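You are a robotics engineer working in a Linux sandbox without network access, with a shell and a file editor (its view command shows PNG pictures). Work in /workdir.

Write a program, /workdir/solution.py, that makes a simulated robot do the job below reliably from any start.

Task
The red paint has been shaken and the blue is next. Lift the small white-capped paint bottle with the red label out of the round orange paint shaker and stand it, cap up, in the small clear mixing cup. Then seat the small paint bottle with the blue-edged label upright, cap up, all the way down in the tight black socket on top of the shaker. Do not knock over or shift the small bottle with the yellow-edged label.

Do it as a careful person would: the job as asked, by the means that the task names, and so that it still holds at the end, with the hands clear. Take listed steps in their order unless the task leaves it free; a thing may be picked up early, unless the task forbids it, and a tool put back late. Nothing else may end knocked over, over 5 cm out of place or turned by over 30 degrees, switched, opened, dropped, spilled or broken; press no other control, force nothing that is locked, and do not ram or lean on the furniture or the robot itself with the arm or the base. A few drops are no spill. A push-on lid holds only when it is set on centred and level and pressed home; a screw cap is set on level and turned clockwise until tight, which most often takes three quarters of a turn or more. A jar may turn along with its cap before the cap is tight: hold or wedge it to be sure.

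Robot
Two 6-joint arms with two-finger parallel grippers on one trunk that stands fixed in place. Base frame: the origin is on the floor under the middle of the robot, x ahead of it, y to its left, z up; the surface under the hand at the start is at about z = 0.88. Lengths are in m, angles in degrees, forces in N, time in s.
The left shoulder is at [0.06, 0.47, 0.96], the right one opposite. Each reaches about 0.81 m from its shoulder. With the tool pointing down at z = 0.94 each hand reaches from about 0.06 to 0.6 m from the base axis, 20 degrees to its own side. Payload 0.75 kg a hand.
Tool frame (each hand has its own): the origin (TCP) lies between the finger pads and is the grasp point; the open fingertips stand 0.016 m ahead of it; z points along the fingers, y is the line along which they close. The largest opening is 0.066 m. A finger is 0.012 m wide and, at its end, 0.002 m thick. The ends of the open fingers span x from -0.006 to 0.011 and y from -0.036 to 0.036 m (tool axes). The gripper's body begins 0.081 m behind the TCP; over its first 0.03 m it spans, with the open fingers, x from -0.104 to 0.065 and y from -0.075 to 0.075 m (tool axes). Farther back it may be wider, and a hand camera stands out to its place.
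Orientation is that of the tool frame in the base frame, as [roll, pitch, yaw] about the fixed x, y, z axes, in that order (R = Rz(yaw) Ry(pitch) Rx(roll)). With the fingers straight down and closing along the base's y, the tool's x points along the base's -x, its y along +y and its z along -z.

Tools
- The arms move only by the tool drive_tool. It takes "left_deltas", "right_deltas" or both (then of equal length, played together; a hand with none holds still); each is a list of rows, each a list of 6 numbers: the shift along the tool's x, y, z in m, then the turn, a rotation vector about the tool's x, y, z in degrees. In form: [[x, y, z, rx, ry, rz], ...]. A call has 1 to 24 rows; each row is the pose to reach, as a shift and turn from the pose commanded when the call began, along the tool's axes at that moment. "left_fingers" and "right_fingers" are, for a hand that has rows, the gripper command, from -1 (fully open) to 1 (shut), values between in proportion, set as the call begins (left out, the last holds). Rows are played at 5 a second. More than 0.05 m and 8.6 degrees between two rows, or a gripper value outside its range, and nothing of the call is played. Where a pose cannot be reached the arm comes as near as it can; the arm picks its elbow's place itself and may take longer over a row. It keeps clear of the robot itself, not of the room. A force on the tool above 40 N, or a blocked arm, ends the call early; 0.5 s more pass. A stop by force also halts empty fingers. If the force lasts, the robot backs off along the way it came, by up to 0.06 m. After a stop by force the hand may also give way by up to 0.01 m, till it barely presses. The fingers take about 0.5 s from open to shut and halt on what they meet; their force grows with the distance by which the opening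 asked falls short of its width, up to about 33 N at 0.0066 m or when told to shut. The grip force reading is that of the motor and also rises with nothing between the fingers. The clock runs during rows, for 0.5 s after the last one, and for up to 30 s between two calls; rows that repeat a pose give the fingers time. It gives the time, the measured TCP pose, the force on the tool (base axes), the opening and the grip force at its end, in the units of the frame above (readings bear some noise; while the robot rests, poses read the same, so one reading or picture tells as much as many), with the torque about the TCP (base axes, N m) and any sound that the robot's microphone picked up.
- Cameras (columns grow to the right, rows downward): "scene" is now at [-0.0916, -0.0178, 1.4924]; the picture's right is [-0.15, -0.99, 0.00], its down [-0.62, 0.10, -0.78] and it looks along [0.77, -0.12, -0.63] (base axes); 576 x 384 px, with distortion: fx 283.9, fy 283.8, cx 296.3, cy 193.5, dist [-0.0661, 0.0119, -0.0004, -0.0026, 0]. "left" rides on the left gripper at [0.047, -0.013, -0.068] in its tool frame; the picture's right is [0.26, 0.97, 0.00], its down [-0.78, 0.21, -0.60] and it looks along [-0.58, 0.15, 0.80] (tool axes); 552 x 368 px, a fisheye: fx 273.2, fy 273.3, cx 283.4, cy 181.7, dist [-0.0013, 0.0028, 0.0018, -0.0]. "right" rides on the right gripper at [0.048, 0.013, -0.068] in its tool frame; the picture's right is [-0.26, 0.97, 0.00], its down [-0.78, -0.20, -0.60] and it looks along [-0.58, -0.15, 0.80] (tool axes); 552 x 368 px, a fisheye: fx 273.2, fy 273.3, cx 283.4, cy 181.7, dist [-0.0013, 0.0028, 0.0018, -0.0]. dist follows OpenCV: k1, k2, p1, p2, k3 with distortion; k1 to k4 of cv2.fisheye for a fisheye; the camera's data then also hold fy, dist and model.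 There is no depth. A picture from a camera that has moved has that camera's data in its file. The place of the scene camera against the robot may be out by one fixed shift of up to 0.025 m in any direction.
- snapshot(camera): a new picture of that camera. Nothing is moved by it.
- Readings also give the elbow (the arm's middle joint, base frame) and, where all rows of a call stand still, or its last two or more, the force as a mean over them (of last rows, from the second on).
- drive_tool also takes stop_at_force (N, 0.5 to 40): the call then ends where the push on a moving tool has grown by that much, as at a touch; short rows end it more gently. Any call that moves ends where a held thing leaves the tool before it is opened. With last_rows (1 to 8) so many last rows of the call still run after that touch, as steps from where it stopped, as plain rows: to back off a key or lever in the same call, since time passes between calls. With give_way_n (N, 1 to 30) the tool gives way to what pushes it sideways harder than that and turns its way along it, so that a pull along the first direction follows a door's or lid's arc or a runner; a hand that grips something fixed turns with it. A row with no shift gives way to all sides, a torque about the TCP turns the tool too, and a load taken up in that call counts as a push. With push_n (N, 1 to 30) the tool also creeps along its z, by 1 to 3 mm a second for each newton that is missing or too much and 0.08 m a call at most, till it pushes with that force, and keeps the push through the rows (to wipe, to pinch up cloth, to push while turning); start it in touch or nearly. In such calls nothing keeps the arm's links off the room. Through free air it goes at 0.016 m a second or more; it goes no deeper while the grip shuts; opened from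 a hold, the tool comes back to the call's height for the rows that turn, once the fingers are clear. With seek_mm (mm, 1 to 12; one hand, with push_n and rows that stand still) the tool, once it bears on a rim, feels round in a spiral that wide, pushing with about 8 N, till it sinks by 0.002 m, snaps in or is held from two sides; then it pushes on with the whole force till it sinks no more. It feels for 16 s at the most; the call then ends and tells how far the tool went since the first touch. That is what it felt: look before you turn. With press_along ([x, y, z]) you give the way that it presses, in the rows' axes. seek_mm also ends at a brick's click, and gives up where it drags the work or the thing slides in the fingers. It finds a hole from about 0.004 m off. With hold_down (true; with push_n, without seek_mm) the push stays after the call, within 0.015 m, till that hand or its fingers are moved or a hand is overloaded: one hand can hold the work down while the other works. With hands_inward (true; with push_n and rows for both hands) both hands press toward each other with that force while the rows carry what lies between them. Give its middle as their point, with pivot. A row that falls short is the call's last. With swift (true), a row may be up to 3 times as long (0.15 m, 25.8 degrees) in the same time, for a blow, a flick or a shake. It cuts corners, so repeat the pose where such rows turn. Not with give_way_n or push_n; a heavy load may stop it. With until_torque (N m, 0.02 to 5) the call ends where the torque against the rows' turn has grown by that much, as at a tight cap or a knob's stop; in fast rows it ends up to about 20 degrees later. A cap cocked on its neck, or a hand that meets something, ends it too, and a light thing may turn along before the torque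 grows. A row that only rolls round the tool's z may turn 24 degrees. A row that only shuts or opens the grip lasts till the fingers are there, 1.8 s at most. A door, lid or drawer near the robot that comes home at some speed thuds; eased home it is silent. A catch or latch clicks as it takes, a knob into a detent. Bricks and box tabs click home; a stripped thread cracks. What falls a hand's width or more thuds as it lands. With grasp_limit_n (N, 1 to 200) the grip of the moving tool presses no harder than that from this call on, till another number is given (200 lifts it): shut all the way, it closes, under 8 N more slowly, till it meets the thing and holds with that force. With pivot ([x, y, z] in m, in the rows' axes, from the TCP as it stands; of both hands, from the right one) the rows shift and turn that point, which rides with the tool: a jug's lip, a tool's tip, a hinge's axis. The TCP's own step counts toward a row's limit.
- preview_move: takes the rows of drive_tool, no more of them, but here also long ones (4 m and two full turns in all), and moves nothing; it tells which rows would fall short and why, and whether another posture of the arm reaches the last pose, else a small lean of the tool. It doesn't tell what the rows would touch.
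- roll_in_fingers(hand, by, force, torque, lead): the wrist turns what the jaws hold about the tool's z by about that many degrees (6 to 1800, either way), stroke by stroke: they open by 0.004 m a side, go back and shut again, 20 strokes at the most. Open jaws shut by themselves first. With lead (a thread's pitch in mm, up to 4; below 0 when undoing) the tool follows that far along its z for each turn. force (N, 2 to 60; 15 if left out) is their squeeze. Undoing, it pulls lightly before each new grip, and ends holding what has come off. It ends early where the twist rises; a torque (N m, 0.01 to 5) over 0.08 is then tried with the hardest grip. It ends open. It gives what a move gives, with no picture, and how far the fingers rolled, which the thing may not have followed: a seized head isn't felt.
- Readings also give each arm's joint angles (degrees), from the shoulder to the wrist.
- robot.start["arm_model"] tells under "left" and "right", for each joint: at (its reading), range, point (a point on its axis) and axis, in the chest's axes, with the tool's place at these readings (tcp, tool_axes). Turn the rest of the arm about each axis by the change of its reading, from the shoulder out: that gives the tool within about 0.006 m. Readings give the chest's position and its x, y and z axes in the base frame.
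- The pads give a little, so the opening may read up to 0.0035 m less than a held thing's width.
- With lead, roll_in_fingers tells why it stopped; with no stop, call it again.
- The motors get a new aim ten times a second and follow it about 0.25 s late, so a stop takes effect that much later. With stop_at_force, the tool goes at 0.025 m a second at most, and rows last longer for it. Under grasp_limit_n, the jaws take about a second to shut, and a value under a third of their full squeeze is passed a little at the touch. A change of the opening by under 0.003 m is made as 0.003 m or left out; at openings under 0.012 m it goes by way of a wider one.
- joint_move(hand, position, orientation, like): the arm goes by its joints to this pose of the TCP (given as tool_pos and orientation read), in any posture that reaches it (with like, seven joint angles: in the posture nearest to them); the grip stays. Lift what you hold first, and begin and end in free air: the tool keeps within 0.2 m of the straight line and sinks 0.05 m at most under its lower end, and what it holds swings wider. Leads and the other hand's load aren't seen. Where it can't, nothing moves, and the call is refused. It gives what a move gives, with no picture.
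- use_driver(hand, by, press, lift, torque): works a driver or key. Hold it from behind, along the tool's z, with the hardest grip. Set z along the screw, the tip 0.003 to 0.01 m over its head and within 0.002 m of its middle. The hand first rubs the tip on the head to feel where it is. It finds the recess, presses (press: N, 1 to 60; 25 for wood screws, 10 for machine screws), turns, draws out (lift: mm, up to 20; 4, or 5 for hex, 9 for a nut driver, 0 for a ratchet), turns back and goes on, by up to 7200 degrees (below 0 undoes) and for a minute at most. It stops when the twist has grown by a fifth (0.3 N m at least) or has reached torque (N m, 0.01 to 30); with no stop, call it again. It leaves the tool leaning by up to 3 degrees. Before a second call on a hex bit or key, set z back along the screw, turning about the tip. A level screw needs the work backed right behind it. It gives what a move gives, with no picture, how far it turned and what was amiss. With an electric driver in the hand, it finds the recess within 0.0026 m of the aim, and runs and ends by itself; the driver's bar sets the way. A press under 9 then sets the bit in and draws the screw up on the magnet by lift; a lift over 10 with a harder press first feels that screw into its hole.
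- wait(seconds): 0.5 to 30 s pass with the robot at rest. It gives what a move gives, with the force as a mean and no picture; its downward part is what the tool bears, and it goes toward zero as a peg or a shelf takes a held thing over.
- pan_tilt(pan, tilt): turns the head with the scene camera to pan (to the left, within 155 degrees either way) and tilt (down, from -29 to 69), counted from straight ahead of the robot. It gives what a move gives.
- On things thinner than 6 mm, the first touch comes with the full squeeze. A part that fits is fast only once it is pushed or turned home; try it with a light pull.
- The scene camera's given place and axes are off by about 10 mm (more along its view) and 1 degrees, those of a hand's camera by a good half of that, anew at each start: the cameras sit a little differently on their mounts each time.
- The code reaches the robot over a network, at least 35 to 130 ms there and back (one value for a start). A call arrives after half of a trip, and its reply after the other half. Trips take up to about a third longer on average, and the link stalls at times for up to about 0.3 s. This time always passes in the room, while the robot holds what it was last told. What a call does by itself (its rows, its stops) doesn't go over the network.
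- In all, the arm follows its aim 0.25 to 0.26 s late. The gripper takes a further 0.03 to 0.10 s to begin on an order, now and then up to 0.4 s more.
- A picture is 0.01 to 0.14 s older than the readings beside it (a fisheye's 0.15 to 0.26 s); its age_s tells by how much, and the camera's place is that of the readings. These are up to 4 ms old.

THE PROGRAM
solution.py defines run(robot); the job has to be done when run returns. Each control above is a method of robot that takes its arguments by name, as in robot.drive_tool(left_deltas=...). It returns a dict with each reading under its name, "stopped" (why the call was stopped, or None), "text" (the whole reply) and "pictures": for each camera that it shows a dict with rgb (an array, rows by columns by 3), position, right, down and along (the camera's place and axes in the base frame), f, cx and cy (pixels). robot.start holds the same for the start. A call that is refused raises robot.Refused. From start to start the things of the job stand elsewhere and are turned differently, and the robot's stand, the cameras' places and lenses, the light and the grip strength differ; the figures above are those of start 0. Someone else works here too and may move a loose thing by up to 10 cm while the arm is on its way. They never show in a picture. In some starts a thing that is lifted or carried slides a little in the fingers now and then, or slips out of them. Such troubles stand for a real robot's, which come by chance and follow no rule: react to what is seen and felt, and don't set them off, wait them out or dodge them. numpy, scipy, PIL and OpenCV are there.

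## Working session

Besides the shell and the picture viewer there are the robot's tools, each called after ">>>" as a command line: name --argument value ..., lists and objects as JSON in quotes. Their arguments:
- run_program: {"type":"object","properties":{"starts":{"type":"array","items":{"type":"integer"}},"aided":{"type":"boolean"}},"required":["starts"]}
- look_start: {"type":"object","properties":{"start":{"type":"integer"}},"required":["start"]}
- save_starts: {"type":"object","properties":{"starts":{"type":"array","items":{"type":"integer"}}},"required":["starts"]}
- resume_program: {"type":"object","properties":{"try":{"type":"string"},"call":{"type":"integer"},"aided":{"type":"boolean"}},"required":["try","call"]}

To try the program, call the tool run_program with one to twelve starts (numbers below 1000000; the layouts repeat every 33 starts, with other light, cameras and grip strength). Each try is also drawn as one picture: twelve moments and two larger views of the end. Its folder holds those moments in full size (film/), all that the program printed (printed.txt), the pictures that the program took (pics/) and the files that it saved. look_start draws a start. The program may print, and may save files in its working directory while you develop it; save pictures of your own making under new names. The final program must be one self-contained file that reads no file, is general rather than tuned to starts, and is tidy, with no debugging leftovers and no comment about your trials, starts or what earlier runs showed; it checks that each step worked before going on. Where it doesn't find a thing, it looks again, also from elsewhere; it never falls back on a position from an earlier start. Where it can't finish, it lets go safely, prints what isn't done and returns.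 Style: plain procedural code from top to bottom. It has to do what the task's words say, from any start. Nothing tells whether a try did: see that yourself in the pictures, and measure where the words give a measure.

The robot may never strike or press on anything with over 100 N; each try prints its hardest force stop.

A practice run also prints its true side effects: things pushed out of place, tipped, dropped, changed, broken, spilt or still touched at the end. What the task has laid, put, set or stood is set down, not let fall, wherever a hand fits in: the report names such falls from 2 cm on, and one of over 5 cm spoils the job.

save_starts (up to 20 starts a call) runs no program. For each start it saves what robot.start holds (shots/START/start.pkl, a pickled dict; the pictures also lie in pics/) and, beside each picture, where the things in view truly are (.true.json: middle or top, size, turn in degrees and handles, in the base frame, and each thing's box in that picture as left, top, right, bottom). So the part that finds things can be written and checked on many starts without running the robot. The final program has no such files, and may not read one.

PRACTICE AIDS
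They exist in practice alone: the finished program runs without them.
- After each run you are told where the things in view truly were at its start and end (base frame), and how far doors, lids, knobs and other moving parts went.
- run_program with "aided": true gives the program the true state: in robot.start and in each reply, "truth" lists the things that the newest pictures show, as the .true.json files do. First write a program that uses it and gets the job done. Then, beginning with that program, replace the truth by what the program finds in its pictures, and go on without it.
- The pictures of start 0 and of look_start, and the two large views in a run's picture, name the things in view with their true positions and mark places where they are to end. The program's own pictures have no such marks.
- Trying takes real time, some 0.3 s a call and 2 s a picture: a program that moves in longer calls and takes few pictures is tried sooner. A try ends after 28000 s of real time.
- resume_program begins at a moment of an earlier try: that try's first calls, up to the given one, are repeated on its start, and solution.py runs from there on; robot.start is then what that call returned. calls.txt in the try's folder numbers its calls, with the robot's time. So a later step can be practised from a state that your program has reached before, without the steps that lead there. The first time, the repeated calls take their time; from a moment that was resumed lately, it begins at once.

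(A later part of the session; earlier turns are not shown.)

```bash
cd /workdir && cat src/c_arm.py src/d_estimate.py
```

```text
# ---------------------------------------------------------------- the arms

JOINTS = [0, 1, 3, 4, 5, 6]                             # the third reading is no joint
SAG = np.radians([0.0, 1.35, 0.42, 0.0, 0.13, 0.0])     # how far each joint rests beyond its aim
FRICTION = np.radians([0.15, 1.1, 0.37, 0.2, 0.25, 0.2])        # and how far it trails when it turns
UPPER_ARM, FOREARM, HAND = 0.3059, 0.3, 0.2
CROOK = np.radians(11.31)                               # the upper arm's lean at a reading of zero
OPEN = 0.066


def make_arm(start, hand, first):
    """An arm's model and state; its calibration takes the estimate's entries from first on."""
    model, chest = start['arm_model'][hand], np.array(start['chest position'])
    arm = SimpleNamespace(
        hand=hand, zero=np.radians(model['at'])[JOINTS], limits=np.radians(model['range'])[JOINTS].T,
        axes=unit(np.array(model['axis'], float)[JOINTS]), points=np.array(model['point'])[JOINTS] + chest,
        tcp=np.array(model['tcp']) + chest, tool=nearest_rotation(np.transpose(model['tool_axes'])),
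        offsets=slice(first, first + 6), camera_turn=slice(first + 6, first + 9),
        lag=SAG + [FRICTION, -FRICTION], mount=None, mount_quality=-1.0, held=None, looks=0)
    arm.shoulder = arm.points[1]
    take_readings(arm, start)
    arm.aim, arm.last_look = read_pose(start, hand), arm.q
    return arm


def forward(arm, q):
    """The tool's position and rotation at these joint angles, and the Jacobian."""
    rotation, shift, axes, points = np.eye(3), np.zeros(3), [], []
    for axis, point, angle in zip(arm.axes, arm.points, q - arm.zero):
        axes.append(rotation @ axis)
        points.append(rotation @ point + shift)
        rotation = rotation @ turn(axis * angle)
        shift = points[-1] - rotation @ point
    tcp, axes = rotation @ arm.tcp + shift, np.array(axes)
    return tcp, rotation @ arm.tool, np.vstack([np.cross(axes, tcp - np.array(points)).T, axes.T])


def inverse(arm, p, R, q):
    """The joint angles near q that come closest to a pose, and whether they reach it."""
    scale = np.array([1, 1, 1, 0.2, 0.2, 0.2])
    for _ in range(25):
        tcp, tool, jacobian = forward(arm, q)
        miss, jacobian = np.r_[p - tcp, turn_vector(R @ tool.T)] * scale, jacobian * scale[:, None]
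        if miss @ miss < 1e-10:
            break
        step = np.linalg.solve(jacobian.T @ jacobian + (1e-7 + 0.05 * miss @ miss) * np.eye(6), jacobian.T @ miss)
        q = np.clip(q + step * min(1, 0.4 / abs(step).max()), *arm.limits)
    return q, miss @ miss < 1e-7


def posture(arm, p, R):
    """The joint angles that reach a pose with the elbow up and the wrist well bent, or None."""
    wrist = p - HAND * R[:, 2] - arm.shoulder
    span = np.linalg.norm(wrist)
    if span > UPPER_ARM + FOREARM - 0.011 or np.hypot(wrist[0], wrist[1]) < 0.12:
        return None
    yaw, lean = np.arctan2(wrist[1], wrist[0]), np.arccos(wrist[2] / span)
    upper = lean - np.arccos((UPPER_ARM ** 2 + span ** 2 - FOREARM ** 2) / (2 * UPPER_ARM * span)) - CROOK
    fore = lean + np.arccos((FOREARM ** 2 + span ** 2 - UPPER_ARM ** 2) / (2 * FOREARM * span))
    local = (turn(yaw * UP) @ turn([0, fore, 0])).T @ R
    q = np.array([yaw, upper, fore - upper, np.arctan2(local[1, 2], local[0, 2]),
                  np.arccos(np.clip(local[2, 2], -1, 1)), np.arctan2(local[2, 1], -local[2, 0])])
    q[[0, 3, 5]] *= np.sign(arm.axes[0, 2])             # the left arm mirrors the right
    within = (q > arm.limits[0] + 0.1).all() and (q < arm.limits[1] - 0.1).all()
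    return q if within and q[4] > 0.2 and abs(q[3]) < 2.2 else None


def strain(arm, p, R):
    """A cost that passes 1 where the elbow or the wrist gets too straight for fine moves; infinite out of reach."""
    q = posture(arm, p, R)
    if q is None:
        return np.inf
    return max(0.0, (0.82 - (q[2] - CROOK)) / 0.15) ** 2 + max(0.0, (0.6 - q[4]) / 0.15) ** 2


def read_pose(reply, hand):
    rotation = Rotation.from_euler('xyz', reply[hand + '_orientation'], degrees=True)
    return np.array(reply[hand + '_tool_pos'], float), rotation.as_matrix()


def take_readings(arm, reply):
    rough = np.radians(reply[arm.hand + '_joint angles'])[JOINTS]
    arm.q = inverse(arm, *read_pose(reply, arm.hand), rough)[0]
    arm.gap = reply[arm.hand + '_finger_gap']


def true_joints(w, arm):
    return arm.q + w.x[arm.offsets]


def tool_pose(w, arm):
    """Where the tool truly is, by the readings and the calibration."""
    return forward(arm, true_joints(w, arm))[:2]


def tool_rotation(heading, pitch):
    """The tool pointing along a heading, pitched down, with its fingers closing level."""
    z = np.array([np.cos(heading) * np.cos(pitch), np.sin(heading) * np.cos(pitch), -np.sin(pitch)])
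    y = np.array([-np.sin(heading), np.cos(heading), 0.0])
    return np.column_stack([np.cross(y, z), y, z])


def heading_to(arm, point):
    return np.arctan2(point[1] - arm.shoulder[1], point[0] - arm.shoulder[0])


def between(a, b, step, turn_step=0.1):
    """Evenly spaced poses that lead from pose a to pose b."""
    shift, twist = b[0] - a[0], turn_vector(b[1] @ a[1].T)
    count = int(max(np.linalg.norm(shift) / step, np.linalg.norm(twist) / turn_step)) + 1
    return [(a[0] + shift * k / count, turn(twist * k / count) @ a[1]) for k in range(1, count + 1)]


def command_present_pose(w, arm, reply):
    """Makes the pose of a reply the commanded one, from which the next rows count."""
    arm.aim = read_pose(reply, arm.hand)
    try:
        take_readings(arm, w.robot.joint_move(
            hand=arm.hand, position=reply[arm.hand + '_tool_pos'],
            orientation=reply[arm.hand + '_orientation'], like=reply[arm.hand + '_joint angles']))
    except w.robot.Refused:
        pass


def send(w, arm, aims, **options):
    """Plays a list of commanded poses; gives why it was stopped, or None."""
    origin, axes = arm.aim
    rows = [np.r_[(p - origin) @ axes, np.degrees(turn_vector(axes.T @ R))].tolist() for p, R in aims]
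    reply = w.robot.drive_tool(**{arm.hand + '_deltas': rows}, **options)
    take_readings(arm, reply)
    arm.aim = aims[-1]
    if reply['stopped']:
        command_present_pose(w, arm, reply)
    return reply['stopped']


def follow(w, arm, poses, touching=False, coming_from=None):
    """Leads the tool through true poses, aiming each joint ahead by what its friction takes.

    The joints count as coming from where they are, or from a given pose.  Gives why it was stopped, or None.
    """
    def readings_at(p, R, near):
        return inverse(arm, p, R, near + w.x[arm.offsets])[0] - w.x[arm.offsets]

    begin = q = readings_at(*coming_from, arm.q) if coming_from else arm.q
    middle, half = arm.lag.mean(0), (arm.lag[0] - arm.lag[1]) / 2
    aims, sense = [arm.aim], np.zeros(6)
    for p, R in poses:
        goal = readings_at(p, R, q)
        moving = abs(goal - q) > np.radians(0.06)
        sense = np.where(moving, np.sign(goal - q), sense)
        q = goal
        command = q - middle + half * sense
        aims += between(aims[-1], forward(arm, command)[:2], 0.048, 0.14)
    aims = aims[1:] + [aims[-1]]
    for first in range(0, len(aims), 24):
        stopped = send(w, arm, aims[first:first + 24])
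        if stopped:
            return stopped
    if not touching:
        for j in np.flatnonzero((sense != 0) & (abs(q - begin) > np.radians(0.15))):
            side, stuck = int(sense[j] > 0), (arm.q[j] - begin[j]) / (q[j] - begin[j]) < 0.3
            arm.lag[side, j] += (1.0 if stuck else 0.5) * np.clip(arm.q[j] - command[j] - arm.lag[side, j], -0.02, 0.02)
        arm.lag = np.clip(arm.lag, SAG - 3 * FRICTION, SAG + 3 * FRICTION)
    return None


def move(w, arm, p, R, step=0.03, touching=False):
    return follow(w, arm, between(tool_pose(w, arm), (p, R), step), touching)


def relax(w, arm, **options):
    """Takes the strain off the joints, so that the tool stays where it is."""
    rest = forward(arm, arm.q - arm.lag.mean(0))[:2]
    return send(w, arm, between(arm.aim, rest, 0.048, 0.14) + [rest], **options)


def set_fingers(w, arm, gap):
    relax(w, arm, **{arm.hand + '_fingers': float(np.clip(1 - 2 * gap / OPEN, -1, 1))})


def settle(w, arm, p, R, point=np.zeros(3), within=0.0008, tries=6):
    """Moves until a point that rides with the tool is where this pose puts it; gives the miss."""
    for _ in range(tries):
        here, axes = tool_pose(w, arm)
        miss = (p + R @ point - here - axes @ point) * [1, 1, 0.5]
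        if np.linalg.norm(miss) < within and np.linalg.norm(turn_vector(R @ axes.T)) < 0.02:
            break
        move(w, arm, p, R, 0.012)
    here, axes = tool_pose(w, arm)
    return p + R @ point - here - axes @ point


# ---------------------------------------------------------------- the estimate
# One Kalman filter holds each arm's joint offsets and camera turn, and where the things stand.

MOVABLE = ('shaker', 'cup', 'red', 'blue', 'yellow')
CELLS = np.arange(-0.8, 1.0, 0.01)              # the grid of the bench's map, along x and y
OVERHANG = 0.03                                 # how far handles and switches stand out of an appliance


def make_world(robot):
    arms = {hand: make_arm(robot.start, hand, 9 * i) for i, hand in enumerate(('right', 'left'))}
    for hand, arm in arms.items():
        find_mount(arm, make_view(robot.start['pictures'][hand]))
    spread = np.radians([1.0, 1.2, 1.5, 2.5, 2.5, 2.5, 0.5, 0.5, 0.5] * 2)
    return SimpleNamespace(robot=robot, arms=arms, things={}, x=np.zeros(18), P=np.diag(spread ** 2),
                           bench=None, set_down=set(), dropped={}, misses=[])


def put(w, name, shape, foot, spread, axis=None):
    """Enters a thing that stands flat, or is loose with an axis of its own.

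    Its place against the shaker's is known to within spread.
    """
    if name not in w.things:
        w.things[name] = SimpleNamespace(shape=shape, index=slice(len(w.x), len(w.x) + 2))
        w.x, w.P = np.pad(w.x, (0, 2)), np.pad(w.P, (0, 2))
    thing, shaker = w.things[name], w.things['shaker']
    thing.z, thing.standing, thing.axis = foot[2], axis is None, UP if axis is None else axis
    w.x[thing.index] = foot[:2]
    w.P[thing.index, :] = w.P[shaker.index, :] * (thing is not shaker)
    w.P[:, thing.index] = w.P[:, shaker.index] * (thing is not shaker)
    w.P[thing.index, thing.index] += spread ** 2 * np.eye(2)


def place_of(w, name):
    return np.r_[w.x[w.things[name].index], w.things[name].z]


def solids_but(w, *names):
    """The things as (shape, foot, axis), without those named."""
    return [(thing.shape, place_of(w, name), thing.axis) for name, thing in w.things.items() if name not in names]


def camera_pose(arm, x):
    p, R = forward(arm, arm.q + x[arm.offsets])[:2]
    R = R @ turn(x[arm.camera_turn])
    return p + R @ arm.mount[0], R @ arm.mount[1]


def finger_edges(gap, camera_y):
    """Points along both fingers' visible edges, with tangents that have the finger on one side."""
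    points, tangents = [], []
    for side in (-1, 1):
        for k, (a, b) in enumerate((FINGER_EDGES + [0, gap / 2, 0]) * [1, side, 1]):
            if k == 0 or gap / 2 - side * camera_y > 0.008:
                count = 6 if k == 1 else 14
                points.append(np.linspace(a, b, count + 2)[1:-1])
                tangents.append(np.tile(unit(b - a) * side, (count, 1)))
    return np.vstack(points), np.vstack(tangents)


def find_mount(arm, view):
    """Finds where the camera truly sits on the hand from the open fingers, and keeps the clearest fit."""
    p, R = forward(arm, arm.q)[:2]
    nominal_p, nominal_R = view.p, view.R = (view.p - p) @ R, R.T @ view.R
    points, tangents = finger_edges(arm.gap, nominal_p[1])
    normals = image_normals(view, points, tangents)[1]
    light = np.log(cv2.GaussianBlur(view.opponent[..., 0], (0, 0), 1.5) + 10)
    ticks = np.arange(-21, 22, 1.5) / 1000
    shifts = np.stack(np.meshgrid(ticks, ticks, ticks), -1).reshape(-1, 3)
    pixels = project(view, points - shifts[:, None])
    contrast = sample(light, pixels + 4 * normals) - sample(light, pixels - 4 * normals)
    x = np.r_[shifts[np.clip(contrast, -0.5, 0.5).mean(1).argmax()], 0, 0, 0]
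    prior = np.diag(1 / np.repeat([0.01, 0.01], 3) ** 2)

    def misses(x):
        view.p, view.R = nominal_p + x[:3], turn(x[3:]) @ nominal_R
        return ((project(view, points) - edges) * normals).sum(1)

    view.p = nominal_p + x[:3]
    for reach in (7, 5, 3, 2):
        pixels, normals = image_normals(view, points, tangents)
        edges, strength = nearest_edges(view, pixels, normals, reach)
        for _ in range(3):
            jacobian = np.column_stack([(misses(x + 1e-5 * e) - misses(x)) / 1e-5 for e in np.eye(6)])
            miss = misses(x)
            weight = strength / (1 + (3 * miss / reach) ** 2)
            x = x - np.linalg.solve(jacobian.T @ (jacobian * weight[:, None]) + prior,
                                    jacobian.T @ (weight * miss) + prior @ x)
        miss = misses(x)
    quality = np.mean((abs(miss) < 0.8) & (strength > 0.5))
    if quality > arm.mount_quality:
        arm.mount, arm.mount_quality = (view.p, view.R), quality


def mask_fingers(w, arm, view):
    p, R = tool_pose(w, arm)
    tips = FINGER_EDGES.reshape(-1, 3)
    roots = np.array([(0.022, 0.034, -0.05), (0.022, 0, -0.05), (-0.026, 0.004, -0.05), (-0.026, 0.034, -0.05)])
    for side in (-1, 1):
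        corners = (np.vstack([tips, roots]) + [0, arm.gap / 2, 0]) * [1, side, 1]
        hull = cv2.convexHull(project(view, corners @ R.T + p).astype(np.int32))
        cv2.fillConvexPoly(view.masked, hull, 1)
    view.masked = cv2.dilate(view.masked, np.ones((7, 7), np.uint8))


def hand_view(w, arm):
    """A picture from the resting hand, with the camera where the estimate has it."""
    relax(w, arm)
    view = make_view(w.robot.snapshot(camera=arm.hand)['pictures'][arm.hand])
    if not arm.looks:
        find_mount(arm, view)
    travel = abs(arm.q - arm.last_look)
    w.P[arm.offsets, arm.offsets] += np.diag((np.radians(0.03) + 0.006 * travel + 0.003 * travel.max()) ** 2)
    arm.last_look = arm.q
    view.arm, view.found = arm, set()
    view.p, view.R = camera_pose(arm, w.x)
    mask_fingers(w, arm, view)
    return view


def absorb(w, view, name, seen):
    """Corrects the estimate by a fit of an upright thing; False if the two can't be squared."""
    arm, thing, tilts = view.arm, w.things[name], frame_on(seen.axis)[:, :2]
    middle = seen.foot + 0.04 * seen.axis
    sight, distance = unit(middle - view.p), np.linalg.norm(middle - view.p)
    noise = 0.5 * seen.covariance + np.diag([(0.0002 + 0.002 * distance) ** 2] * 3 + [0.008 ** 2] * 2)
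    noise[:3, :3] += np.eye(3) * 0.003 ** 2 * (thing.shape is CAN) + np.outer(sight, sight) * (0.012 * distance) ** 2

    def surprise(x):
        p, R = camera_pose(arm, x)
        back = view.R @ R.T
        expected = back @ (np.r_[x[thing.index], thing.z + 0.04] - p) + view.p
        return np.r_[middle - expected, np.cross(back @ UP, seen.axis) @ tilts]

    x = w.x.copy()
    for _ in range(3):
        now, H = surprise(x), np.zeros((5, len(x)))
        for i in np.r_[arm.offsets, arm.camera_turn, thing.index]:
            H[:, i] = (now - surprise(x + 1e-5 * np.eye(len(x))[i])) / 1e-5
        innovation, S = now + H @ (x - w.x), H @ w.P @ H.T + noise
        gain = w.P @ H.T @ np.linalg.inv(S)
        x = w.x + gain @ innovation
    chi = innovation @ np.linalg.solve(S, innovation)
    note('absorb', name, 'chi %.1f q %.2f seen %.2f d %.2f' % (chi, seen.quality, seen.seen, distance), (innovation * [1e3, 1e3, 1e3, 57, 57]).round(1))  # DEBUG
    if chi > 25:
        return False
    w.x, w.P = x, w.P - gain @ S @ gain.T
    view.p, view.R = camera_pose(arm, x)
    return True


def held_solids(w, arm):
    if arm.held is None:
        return []
    p, R = tool_pose(w, arm)
    return [(BOTTLE, p + R @ arm.held.foot, R @ arm.held.axis)]


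def share_in_sight(view, shape, foot, axis, solids):
    points = outline(view, shape, foot, axis, 4)[0]
    return np.mean(in_sight(view, project(view, points)) & ~covered(points, view.p, solids))


def blockers(w, arm, name):
    """What may hide a thing from a hand's camera; the cup is clear and only blurs what is in it."""
    inside = 'cup' in w.things and flat_distance(place_of(w, 'cup'), place_of(w, name)) < 0.02
    return solids_but(w, name, None if inside else 'cup') + held_solids(w, arm)


def sightings(w, view, name, radius, solids):
    """Good fits of a thing in a hand's picture: at its known pose, then at the likeliest ones round it."""
    thing, expected, arm = w.things[name], place_of(w, name), view.arm
    doubt = np.sqrt(w.P[thing.index, thing.index].trace())
    doubt += 0.3 * np.sqrt(w.P[arm.offsets, arm.offsets].trace()) * np.linalg.norm(expected - view.p)
    if doubt < 0.03 and not radius:
        for reaches in ((5, 4, 3, 2, 2), (14, 10, 7, 5, 3, 2))[:1 + (np.linalg.norm(expected - view.p) < 0.17)]:
            seen = fit(view, thing.shape, expected, thing.axis, solids, reaches=reaches)
            note('direct', name, seen and (round(seen.quality, 2), round(seen.seen, 2)))  # DEBUG
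            if seen and seen.quality > 0.8:
                yield seen
    axes = [turn(a * UP) @ thing.axis for a in (-0.24, -0.12, 0, 0.12, 0.24)] if is_lying(thing.axis) else [thing.axis]
    for score, foot, axis in search(view, thing.shape, expected, max(np.clip(doubt, 0.008, 0.06), radius), axes, solids):
        seen = fit(view, thing.shape, foot, axis, solids) if score > 0.3 else None
        note('cand', name, radius, 'score %.2f' % score, foot.round(3), seen and round(seen.quality, 2), seen and thing.shape is BOTTLE and label_colour(view, seen.foot, seen.axis, solids))  # DEBUG
        if seen and seen.quality > 0.6 and seen.seen > 0.25:
            yield seen


def accept(w, view, name, seen):
    """Takes a fit into the estimate: of a thing that is where it was, was moved, or is loose."""
    thing, was = w.things[name], place_of(w, name)
    if thing.standing and absorb(w, view, name, seen):
        return True
    if seen.quality < 0.7 or seen.seen < 0.3:
        return False
    if not thing.standing:
        middle, axis = seen.foot + 0.04 * seen.axis, seen.axis
        if abs(axis[2]) < 0.12 and abs(middle[2] - BED) < 0.004:
            middle, axis = view.p + (middle - view.p) * (BED - view.p[2]) / (middle[2] - view.p[2]), unit(axis * [1, 1, 0])
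        put(w, name, thing.shape, middle - 0.04 * axis, 0.002, axis)
        return True
    before = w.x.copy(), w.P.copy()
    put(w, name, thing.shape, np.r_[seen.foot[:2], thing.z], 0.03)
    if not absorb(w, view, name, seen):
        w.x, w.P = before
        return False
    say('MOVED', name, ((place_of(w, name) - was) * 1e3).round())  # DEBUG
    for other in w.things:
        if other != name and flat_distance(place_of(w, other), was) < 0.015 and w.things[other].z > thing.z:
            w.x[w.things[other].index] += (place_of(w, name) - was)[:2]
    return True


def locate(w, view, name, radius=0.0):
    """Finds a thing at its known place or within radius of it; a bottle takes its label's name."""
    shape, solids = w.things[name].shape, blockers(w, view.arm, name)
    taken = [place_of(w, other) + 0.035 * w.things[other].axis for other in view.found if w.things[other].shape is shape]
    for seen in sightings(w, view, name, radius, solids):
        if all(np.linalg.norm(seen.foot + 0.035 * seen.axis - middle) > 0.022 for middle in taken):
            colour = label_colour(view, seen.foot, seen.axis, solids) if shape is BOTTLE else name
            if (name.startswith('bottle') or colour == name or not (colour or radius)) and accept(w, view, name, seen):
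                w.things[colour or name] = w.things.pop(name)
                view.found.add(colour or name)
                return True
    return False


def look(w, arm, wanted=None):
    """Takes a picture and updates the things in it; the view tells their names.

    The wanted thing, and any that should be in plain sight and isn't, is looked for as far
    off as someone may have moved it; a mere guess that isn't there is dropped.
    """
    view = hand_view(w, arm)
    debug_save(w, view)  # DEBUG
    names = sorted(w.things, key=lambda n: (n != 'shaker', not w.things[n].standing, n.startswith('bottle')))
    for name in [name for name in names if not locate(w, view, name)]:
        thing = w.things[name]
        if name not in view.found and thing.standing and thing.z == BENCH:
            plain = share_in_sight(view, thing.shape, place_of(w, name), UP, blockers(w, arm, name)) > 0.6
            if name in MOVABLE and (plain or name == wanted):
                locate(w, view, name, 0.13)
            elif plain and name.startswith('bottle') and 'shaker' in view.found:
                del w.things[name]
    arm.looks += 'shaker' in view.found
    debug_view(w, view, sorted(view.found))  # DEBUG
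    return view


def scene_view(w, pan=0.0, tilt=42.0):
    """A picture from the head; once the shaker is known, it tells the camera's shift."""
    w.robot.pan_tilt(pan=pan, tilt=tilt)
    w.robot.wait(seconds=0.5)
    view = make_view(w.robot.snapshot(camera='scene')['pictures']['scene'])
    view.aim = pan, tilt
    if 'shaker' in w.things:
        for score, foot, _ in search(view, SHAKER, place_of(w, 'shaker'), 0.07, count=1):
            if score > 0.45:
                view.p = view.p + place_of(w, 'shaker') - foot
    return view


def grid(height):
    return np.stack(np.meshgrid(CELLS, CELLS, [height]), -1)[:, :, 0]


def map_bench(w, view):
    """Notes the bench's front edge, its bare places, and the room left by the big appliances."""
    places, shaker = grid(BENCH), place_of(w, 'shaker')
    pixels = project(view, places)
    bare = (sample(view.colours['not wood'], pixels) < 0.5) & in_sight(view, pixels)
    before = (CELLS < shaker[0] - 0.08) & (bare[abs(CELLS - shaker[1]) < 0.25].mean(0) < 0.25)
    front = CELLS[before].max() + 0.01
    bare[~bare] = covered(places[~bare], view.p, solids_but(w))
    taken = (~bare & (CELLS > front + 0.02)).astype(np.uint8)
    big = cv2.morphologyEx(taken, cv2.MORPH_OPEN, cv2.getStructuringElement(cv2.MORPH_ELLIPSE, (13, 13)))
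    big = cv2.dilate(big, np.ones((5, 5), np.uint8)) & taken
    room = 0.01 * cv2.distanceTransform(1 - big, cv2.DIST_L2, 5) - OVERHANG
    w.bench = SimpleNamespace(view=view, front=front, bare=(bare & (CELLS > front)).astype(np.float32), room=room)
    debug_map(w, sample(view.lens['rgb'], pixels))  # DEBUG


def on_map(layer, points):
    cells = np.clip(np.rint((points[..., :2] - CELLS[0]) / 0.01).astype(int), 0, len(CELLS) - 1)
    return layer[cells[..., 1], cells[..., 0]]
```

```bash
cd /workdir && cat src/e_plan.py
```

```text
# ---------------------------------------------------------------- planning

MARGIN = 0.026              # room kept round the hand and its bottle
LIFT = 0.038
CAP, BODY = 0.017, 0.0263   # widths of a bottle
# Balls (x, y, z, radius) round a finger, with y counted outward from its pad, and round the hand.
FINGER_BALLS = np.array([(0, 1.5, 13, 3), (5, 1.5, 13, 3), (-2, 4, 3, 5), (6, 4, 3, 5), (-4, 6, -8, 7), (7, 6, -8, 7),
                         (-7, 9, -21, 10), (7, 9, -21, 10), (0, 14, -42, 21), (0, 16, -65, 26)]) / 1000
HAND_BALLS = np.array([(0, 50, -100, 32), (0, -50, -100, 32), (0, 0, -110, 40), (45, 0, -85, 26), (-48, 0, -115, 32),
                       (-80, 0, -105, 28), (-82, 0, -122, 32), (0, 0, -150, 50), (0, 0, -200, 50)]) / 1000
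# Where a bottle is left: the floor, the rim's height over it, the heights at which the hand
# stops to look, how far the floor gives under a press, and the way the bottle points.
IN_CUP = SimpleNamespace(name='cup', floor=CUP_FLOOR, rim=0.046, stages=(0.05, 0.02), give=0.0, axis=UP)
IN_SOCKET = SimpleNamespace(name='shaker', floor=SEAT, rim=0.008, stages=(0.014,), give=0.003, axis=UP)


def on_bench(middle, axis=UP):
    """A place to stand or lay a bottle with its middle over a point."""
    return SimpleNamespace(name='bench', floor=BED if is_lying(axis) else BENCH, rim=0.0, stages=(0.01,),
                           give=0.0, axis=axis, point=middle - 0.039 * axis)


def site_foot(w, site):
    return np.r_[(site.point if site.name == 'bench' else place_of(w, site.name))[:2], site.floor]


def clearance(w, arm, p, R, gap=None, ignore=()):
    """How near the hand comes to the bench and the things; with no gap given, as it is now, bottle and all.

    The bench's height is known better than the things' places, so it gets less of a margin.
    """
    finger = FINGER_BALLS + [0, (gap or arm.gap) / 2, 0, 0]
    balls = [finger, finger * [1, -1, 1, 1], HAND_BALLS]
    if arm.held and not gap:
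        balls += [np.r_[arm.held.foot + z * arm.held.axis, 0.014][None] for z in (0.012, 0.026, 0.04)]
    balls = np.vstack(balls)
    centres, radii = balls[:, :3] @ R.T + p, balls[:, 3]
    above = (centres[:, 2] - radii).min() - BENCH
    least = min(4 * above, above + 0.012)
    for shape, foot, axis in solids_but(w, *ignore):
        levels = np.linspace(0, shape.profile[-1, 0], 25)
        height = (centres - foot) @ axis
        aside = np.linalg.norm(centres - foot - height[:, None] * axis, axis=1)
        apart = np.hypot(np.maximum(aside[:, None] - np.interp(levels, *shape.profile.T), 0), height[:, None] - levels)
        least = min(least, (apart.min(1) - radii).min())
    if w.bench:
        links = np.linspace(arm.shoulder, p - HAND * R[:, 2], 12)
        least = min(least, (on_map(w.bench.room, centres) - radii).min(), on_map(w.bench.room, links).min() - 0.055)
    return least


def joint_path(arm, stops):
    """The tool's poses on the way through some postures, each joint turning evenly."""
    poses = []
    for a, b in zip(stops, stops[1:]):
        count = int(np.linalg.norm((b - a) * [0.5, 0.5, 0.4, 0.25, 0.25, 0.2]) / 0.027) + 1
        poses += [forward(arm, q)[:2] for q in np.linspace(a, b, count + 1)[1:]]
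    return poses


def overhang(w, foot):
    """A penalty for holding a bottle high, over another one, or near the bench's edge."""
    others = [flat_distance(foot, place) for shape, place, _ in solids_but(w) if shape is BOTTLE]
    return (2 * (foot[2] - BENCH) + 5 * max(0.0, w.bench.front + 0.06 - foot[0])
            + 10 * max(0.0, 0.05 - min(others, default=1.0)))


def travel(w, arm, p, R):
    """Goes to a pose by the shortest way that keeps clear, if need be raised or drawn back."""
    start = tool_pose(w, arm)
    halfway = (start[0] + p) / 2, turn(turn_vector(R @ start[1].T) / 2) @ start[1]
    first, last = (clearance(w, arm, *pose) - 0.002 for pose in (start, (p, R)))
    ways = [(-np.inf, [])]
    for back in (0, 0.04, 0.08, 0.13, 0.2):
        for rise in (0, 0.02, 0.04, 0.07, 0.11, 0.17):
            a, m, b = [(place + [-back, 0, rise], rotation) for place, rotation in (start, halfway, (p, R))]
            for places in ([a], [m], [b], [a, m], [a, b]):
                cost = np.linalg.norm(np.diff([start[0]] + [place for place, _ in places] + [p], axis=0), axis=1).sum()
                cost += 0.03 * max(strain(arm, *pose) for pose in places)
                if arm.held:
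                    cost += max(overhang(w, place + rotation @ arm.held.foot) for place, rotation in places)
                ways.append((cost, places))
    best, least = None, 0.016
    for _, places in sorted(ways, key=lambda way: way[0]):
        stops = [true_joints(w, arm)] + [posture(arm, *pose) for pose in places + [(p, R)]]
        if all(q is not None for q in stops):
            poses, lack = joint_path(arm, stops), 0.0
            for place, rotation in poses:
                wanted = min(MARGIN, first + 0.3 * np.linalg.norm(place - start[0]), last + 0.3 * np.linalg.norm(place - p))
                room = clearance(w, arm, place, rotation)
                lack = max(lack, wanted - room + (room < min(0.002, first, last)))
                if lack > least:
                    break
            if lack < least:
                best, least = poses, lack
            if lack == 0:
                break
    if best is None:
        raise Trouble('no free way for the %s arm' % arm.hand)
    note('travel', arm.hand, p.round(3), 'lack %.3f' % least, len(best))  # DEBUG
    go(w, arm, best[:-1] + [(p, R)])


def go(w, arm, poses, touching=False, coming_from=None):
    """Follows poses and makes sure that nothing was hit and that a held bottle is still there."""
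    poses = debug_poses(w, arm, poses, touching)  # DEBUG
    stopped = follow(w, arm, poses, touching, coming_from)
    if arm.held is not None and arm.gap < 0.008:
        raise Trouble('the bottle slipped out of the fingers')
    if stopped:
        raise Trouble('the arm was stopped: %s' % stopped)


def go_straight(w, arm, p, R, step=0.02, touching=False):
    go(w, arm, between(tool_pose(w, arm), (p, R), step), touching)


def make_grip(pitch, height, depth, gap):
    """A grip at a height on a bottle, so far ahead of the TCP, and the gap to come with.

    The pitch (degrees) is the tool's when the bottle is upright.
    """
    axis = UP @ tool_rotation(0, np.radians(pitch))
    return SimpleNamespace(foot=np.array([0.002, 0.0, depth]) - height * axis, axis=axis, gap=gap,
                           width=CAP if height > 0.055 else BODY, stands=10 < pitch < 90 and height > 0.055)


def grips(lying):
    """The ways to hold a bottle, as (cost, grip); some of those for a lying one only serve to shift it."""
    if not lying:
        return [(((pitch - 62) / 17) ** 2, make_grip(pitch, 0.0625, 0.009, 0.042)) for pitch in np.arange(30, 71, 2.5)]
    ways = [(((pitch - 40) / 17) ** 2, make_grip(pitch, 0.065, 0.007, 0.03)) for pitch in range(15, 41, 5)]
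    return ways + [(1 + (lean / 35) ** 2 + flip / 180, make_grip(lean + flip, height, 0.009, gap))
                   for lean in range(-45, 46, 15) for flip in (0, 180)
                   for height, gap in ((0.016, 0.037), (0.034, 0.037), (0.068, 0.028))]


def hand_pose(grip, foot, heading, axis=UP):
    """The tool's pose that puts a bottle held with this grip on a foot, along an axis."""
    R = tool_rotation(heading, np.arctan2(-grip.axis[2], -grip.axis[0]))
    for a, b in ((R @ grip.axis, UP), (UP, axis)):
        R = turn(unit(np.cross(a, b)) * angle_between(a, b)) @ R
    return foot - R @ grip.foot, R


def best_heading(w, arm, grip, foot, axis, rise, ignore):
    """The cheapest heading to take or leave a bottle at a pose and lift it by rise: (cost, heading)."""
    best = np.inf, None
    if is_lying(axis):
        ahead, swings = np.arctan2(axis[1], axis[0]) + np.pi * (grip.axis[0] > 0), (6, 12, 18)
    else:
        ahead, swings = heading_to(arm, foot), (10, 20, 30, 45, 60)
    for swing in np.radians([0] + [sign * size for size in swings for sign in (-1, 1)]):
        p, R = hand_pose(grip, foot, ahead + swing, axis)
        places = [p, p + rise * UP, p - 0.035 * R[:, 2], p - 0.07 * R[:, 2]]
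        cost = (swing / 0.7) ** 2 + max(strain(arm, place, R) for place in places)
        if cost < best[0]:
            room = min(clearance(w, arm, place, R, grip.gap, ignore) for place in places)
            cost += 6 * max(0, 1 - room / MARGIN) ** 2
            if room > 0.001 and cost < best[0]:
                best = cost, ahead + swing
    return best


def hover_height(grip, site):
    """How high over a site's floor a bottle arrives: clear of the rim by as much as it could still slide."""
    return site.rim + np.clip(0.097 + grip.foot @ grip.axis, 0.013, 0.028)


def possible_picks(w, name, foot, axis, arms, standing_only=False):
    """The ways to take a bottle from a pose, as (cost, arm, grip, heading), the cheapest first."""
    picks = []
    for arm in arms:
        for cost, grip in grips(is_lying(axis)):
            if grip.stands or not standing_only:
                more, heading = best_heading(w, arm, grip, foot, axis, LIFT, (name,))
                missed = sum(hand == arm.hand and np.linalg.norm(other - grip.foot) < 0.012 for hand, other in w.misses)
                if heading is not None:
                    picks.append((cost + more + 2 * (arm.hand == 'left') + missed ** 2, arm, grip, heading))
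    return sorted(picks, key=lambda pick: pick[0])


def best_transfer(w, name, picks, site):
    """The best of some picks for a bottle that is to go to a site, with the whole cost.

    Some reach is kept in hand, as the bottle may come to sit lower and steeper than planned.
    """
    best = np.inf, None, None, None
    for cost, arm, grip, heading in picks:
        if cost < best[0] and (grip.stands or is_lying(site.axis)):
            swing = turn([0, -0.04 * (not is_lying(site.axis)), 0])
            steeper = SimpleNamespace(foot=swing @ grip.foot, axis=swing @ grip.axis, gap=grip.gap)
            cost += best_heading(w, arm, steeper, site_foot(w, site), site.axis, hover_height(grip, site) + 0.008,
                                 (name, site.name))[0]
            if cost < best[0]:
                best = cost, arm, grip, heading
    return best


def free_spots(w, near, name):
    """Bare places on the bench, clear of its edge and of all things but one, those nearest to a point first."""
    spots = grid(BENCH)[::3, ::3].reshape(-1, 3)
    spots = spots[(on_map(cv2.blur(w.bench.bare, (7, 7)), spots) > 0.85) & (on_map(w.bench.room, spots) > 0.08)]
    spots = spots[spots[:, 0] > w.bench.front + 0.05]
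    for shape, foot, axis in solids_but(w, name):
        for point in (foot, foot + 0.07 * axis):
            spots = spots[np.linalg.norm((spots - point)[:, :2], axis=1) > shape.profile[:, 1].max() + 0.045]
    return sorted(spots, key=lambda spot: flat_distance(spot, near))[:40]


def viewpoint(w, arm, point, distance, swing=0.0, pitch=70):
    """A free pose from which the hand's camera has a point in the open part of its picture, or None."""
    for more in (0, 0.03, 0.06, 0.10, 0.15):
        for steepness in range(pitch, 34, -7):
            R = tool_rotation(heading_to(arm, point) + swing, np.radians(steepness))
            p = point + R @ [0.3 * (distance + more) - 0.027, 0, -distance - more]
            if strain(arm, p, R) < 1 and clearance(w, arm, p, R, OPEN) > 0.035:
                return p, R
    return None


def park(w, arm):
    """Draws an empty hand back to its own side, pointing down."""
    side = np.sign(arm.shoulder[1])
    p, R = tool_pose(w, arm)[0], tool_rotation(0, np.pi / 2)
    if side * p[1] < 0.36:
        travel(w, arm, np.array([0.21, side * max(side * p[1], 0.12), 1.14]), R)
    if not 0.36 <= side * p[1] < 0.5 or p[2] < 1.1 or p[0] > 0.25:
        travel(w, arm, np.array([0.21, side * 0.41, 1.14]), R)
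```

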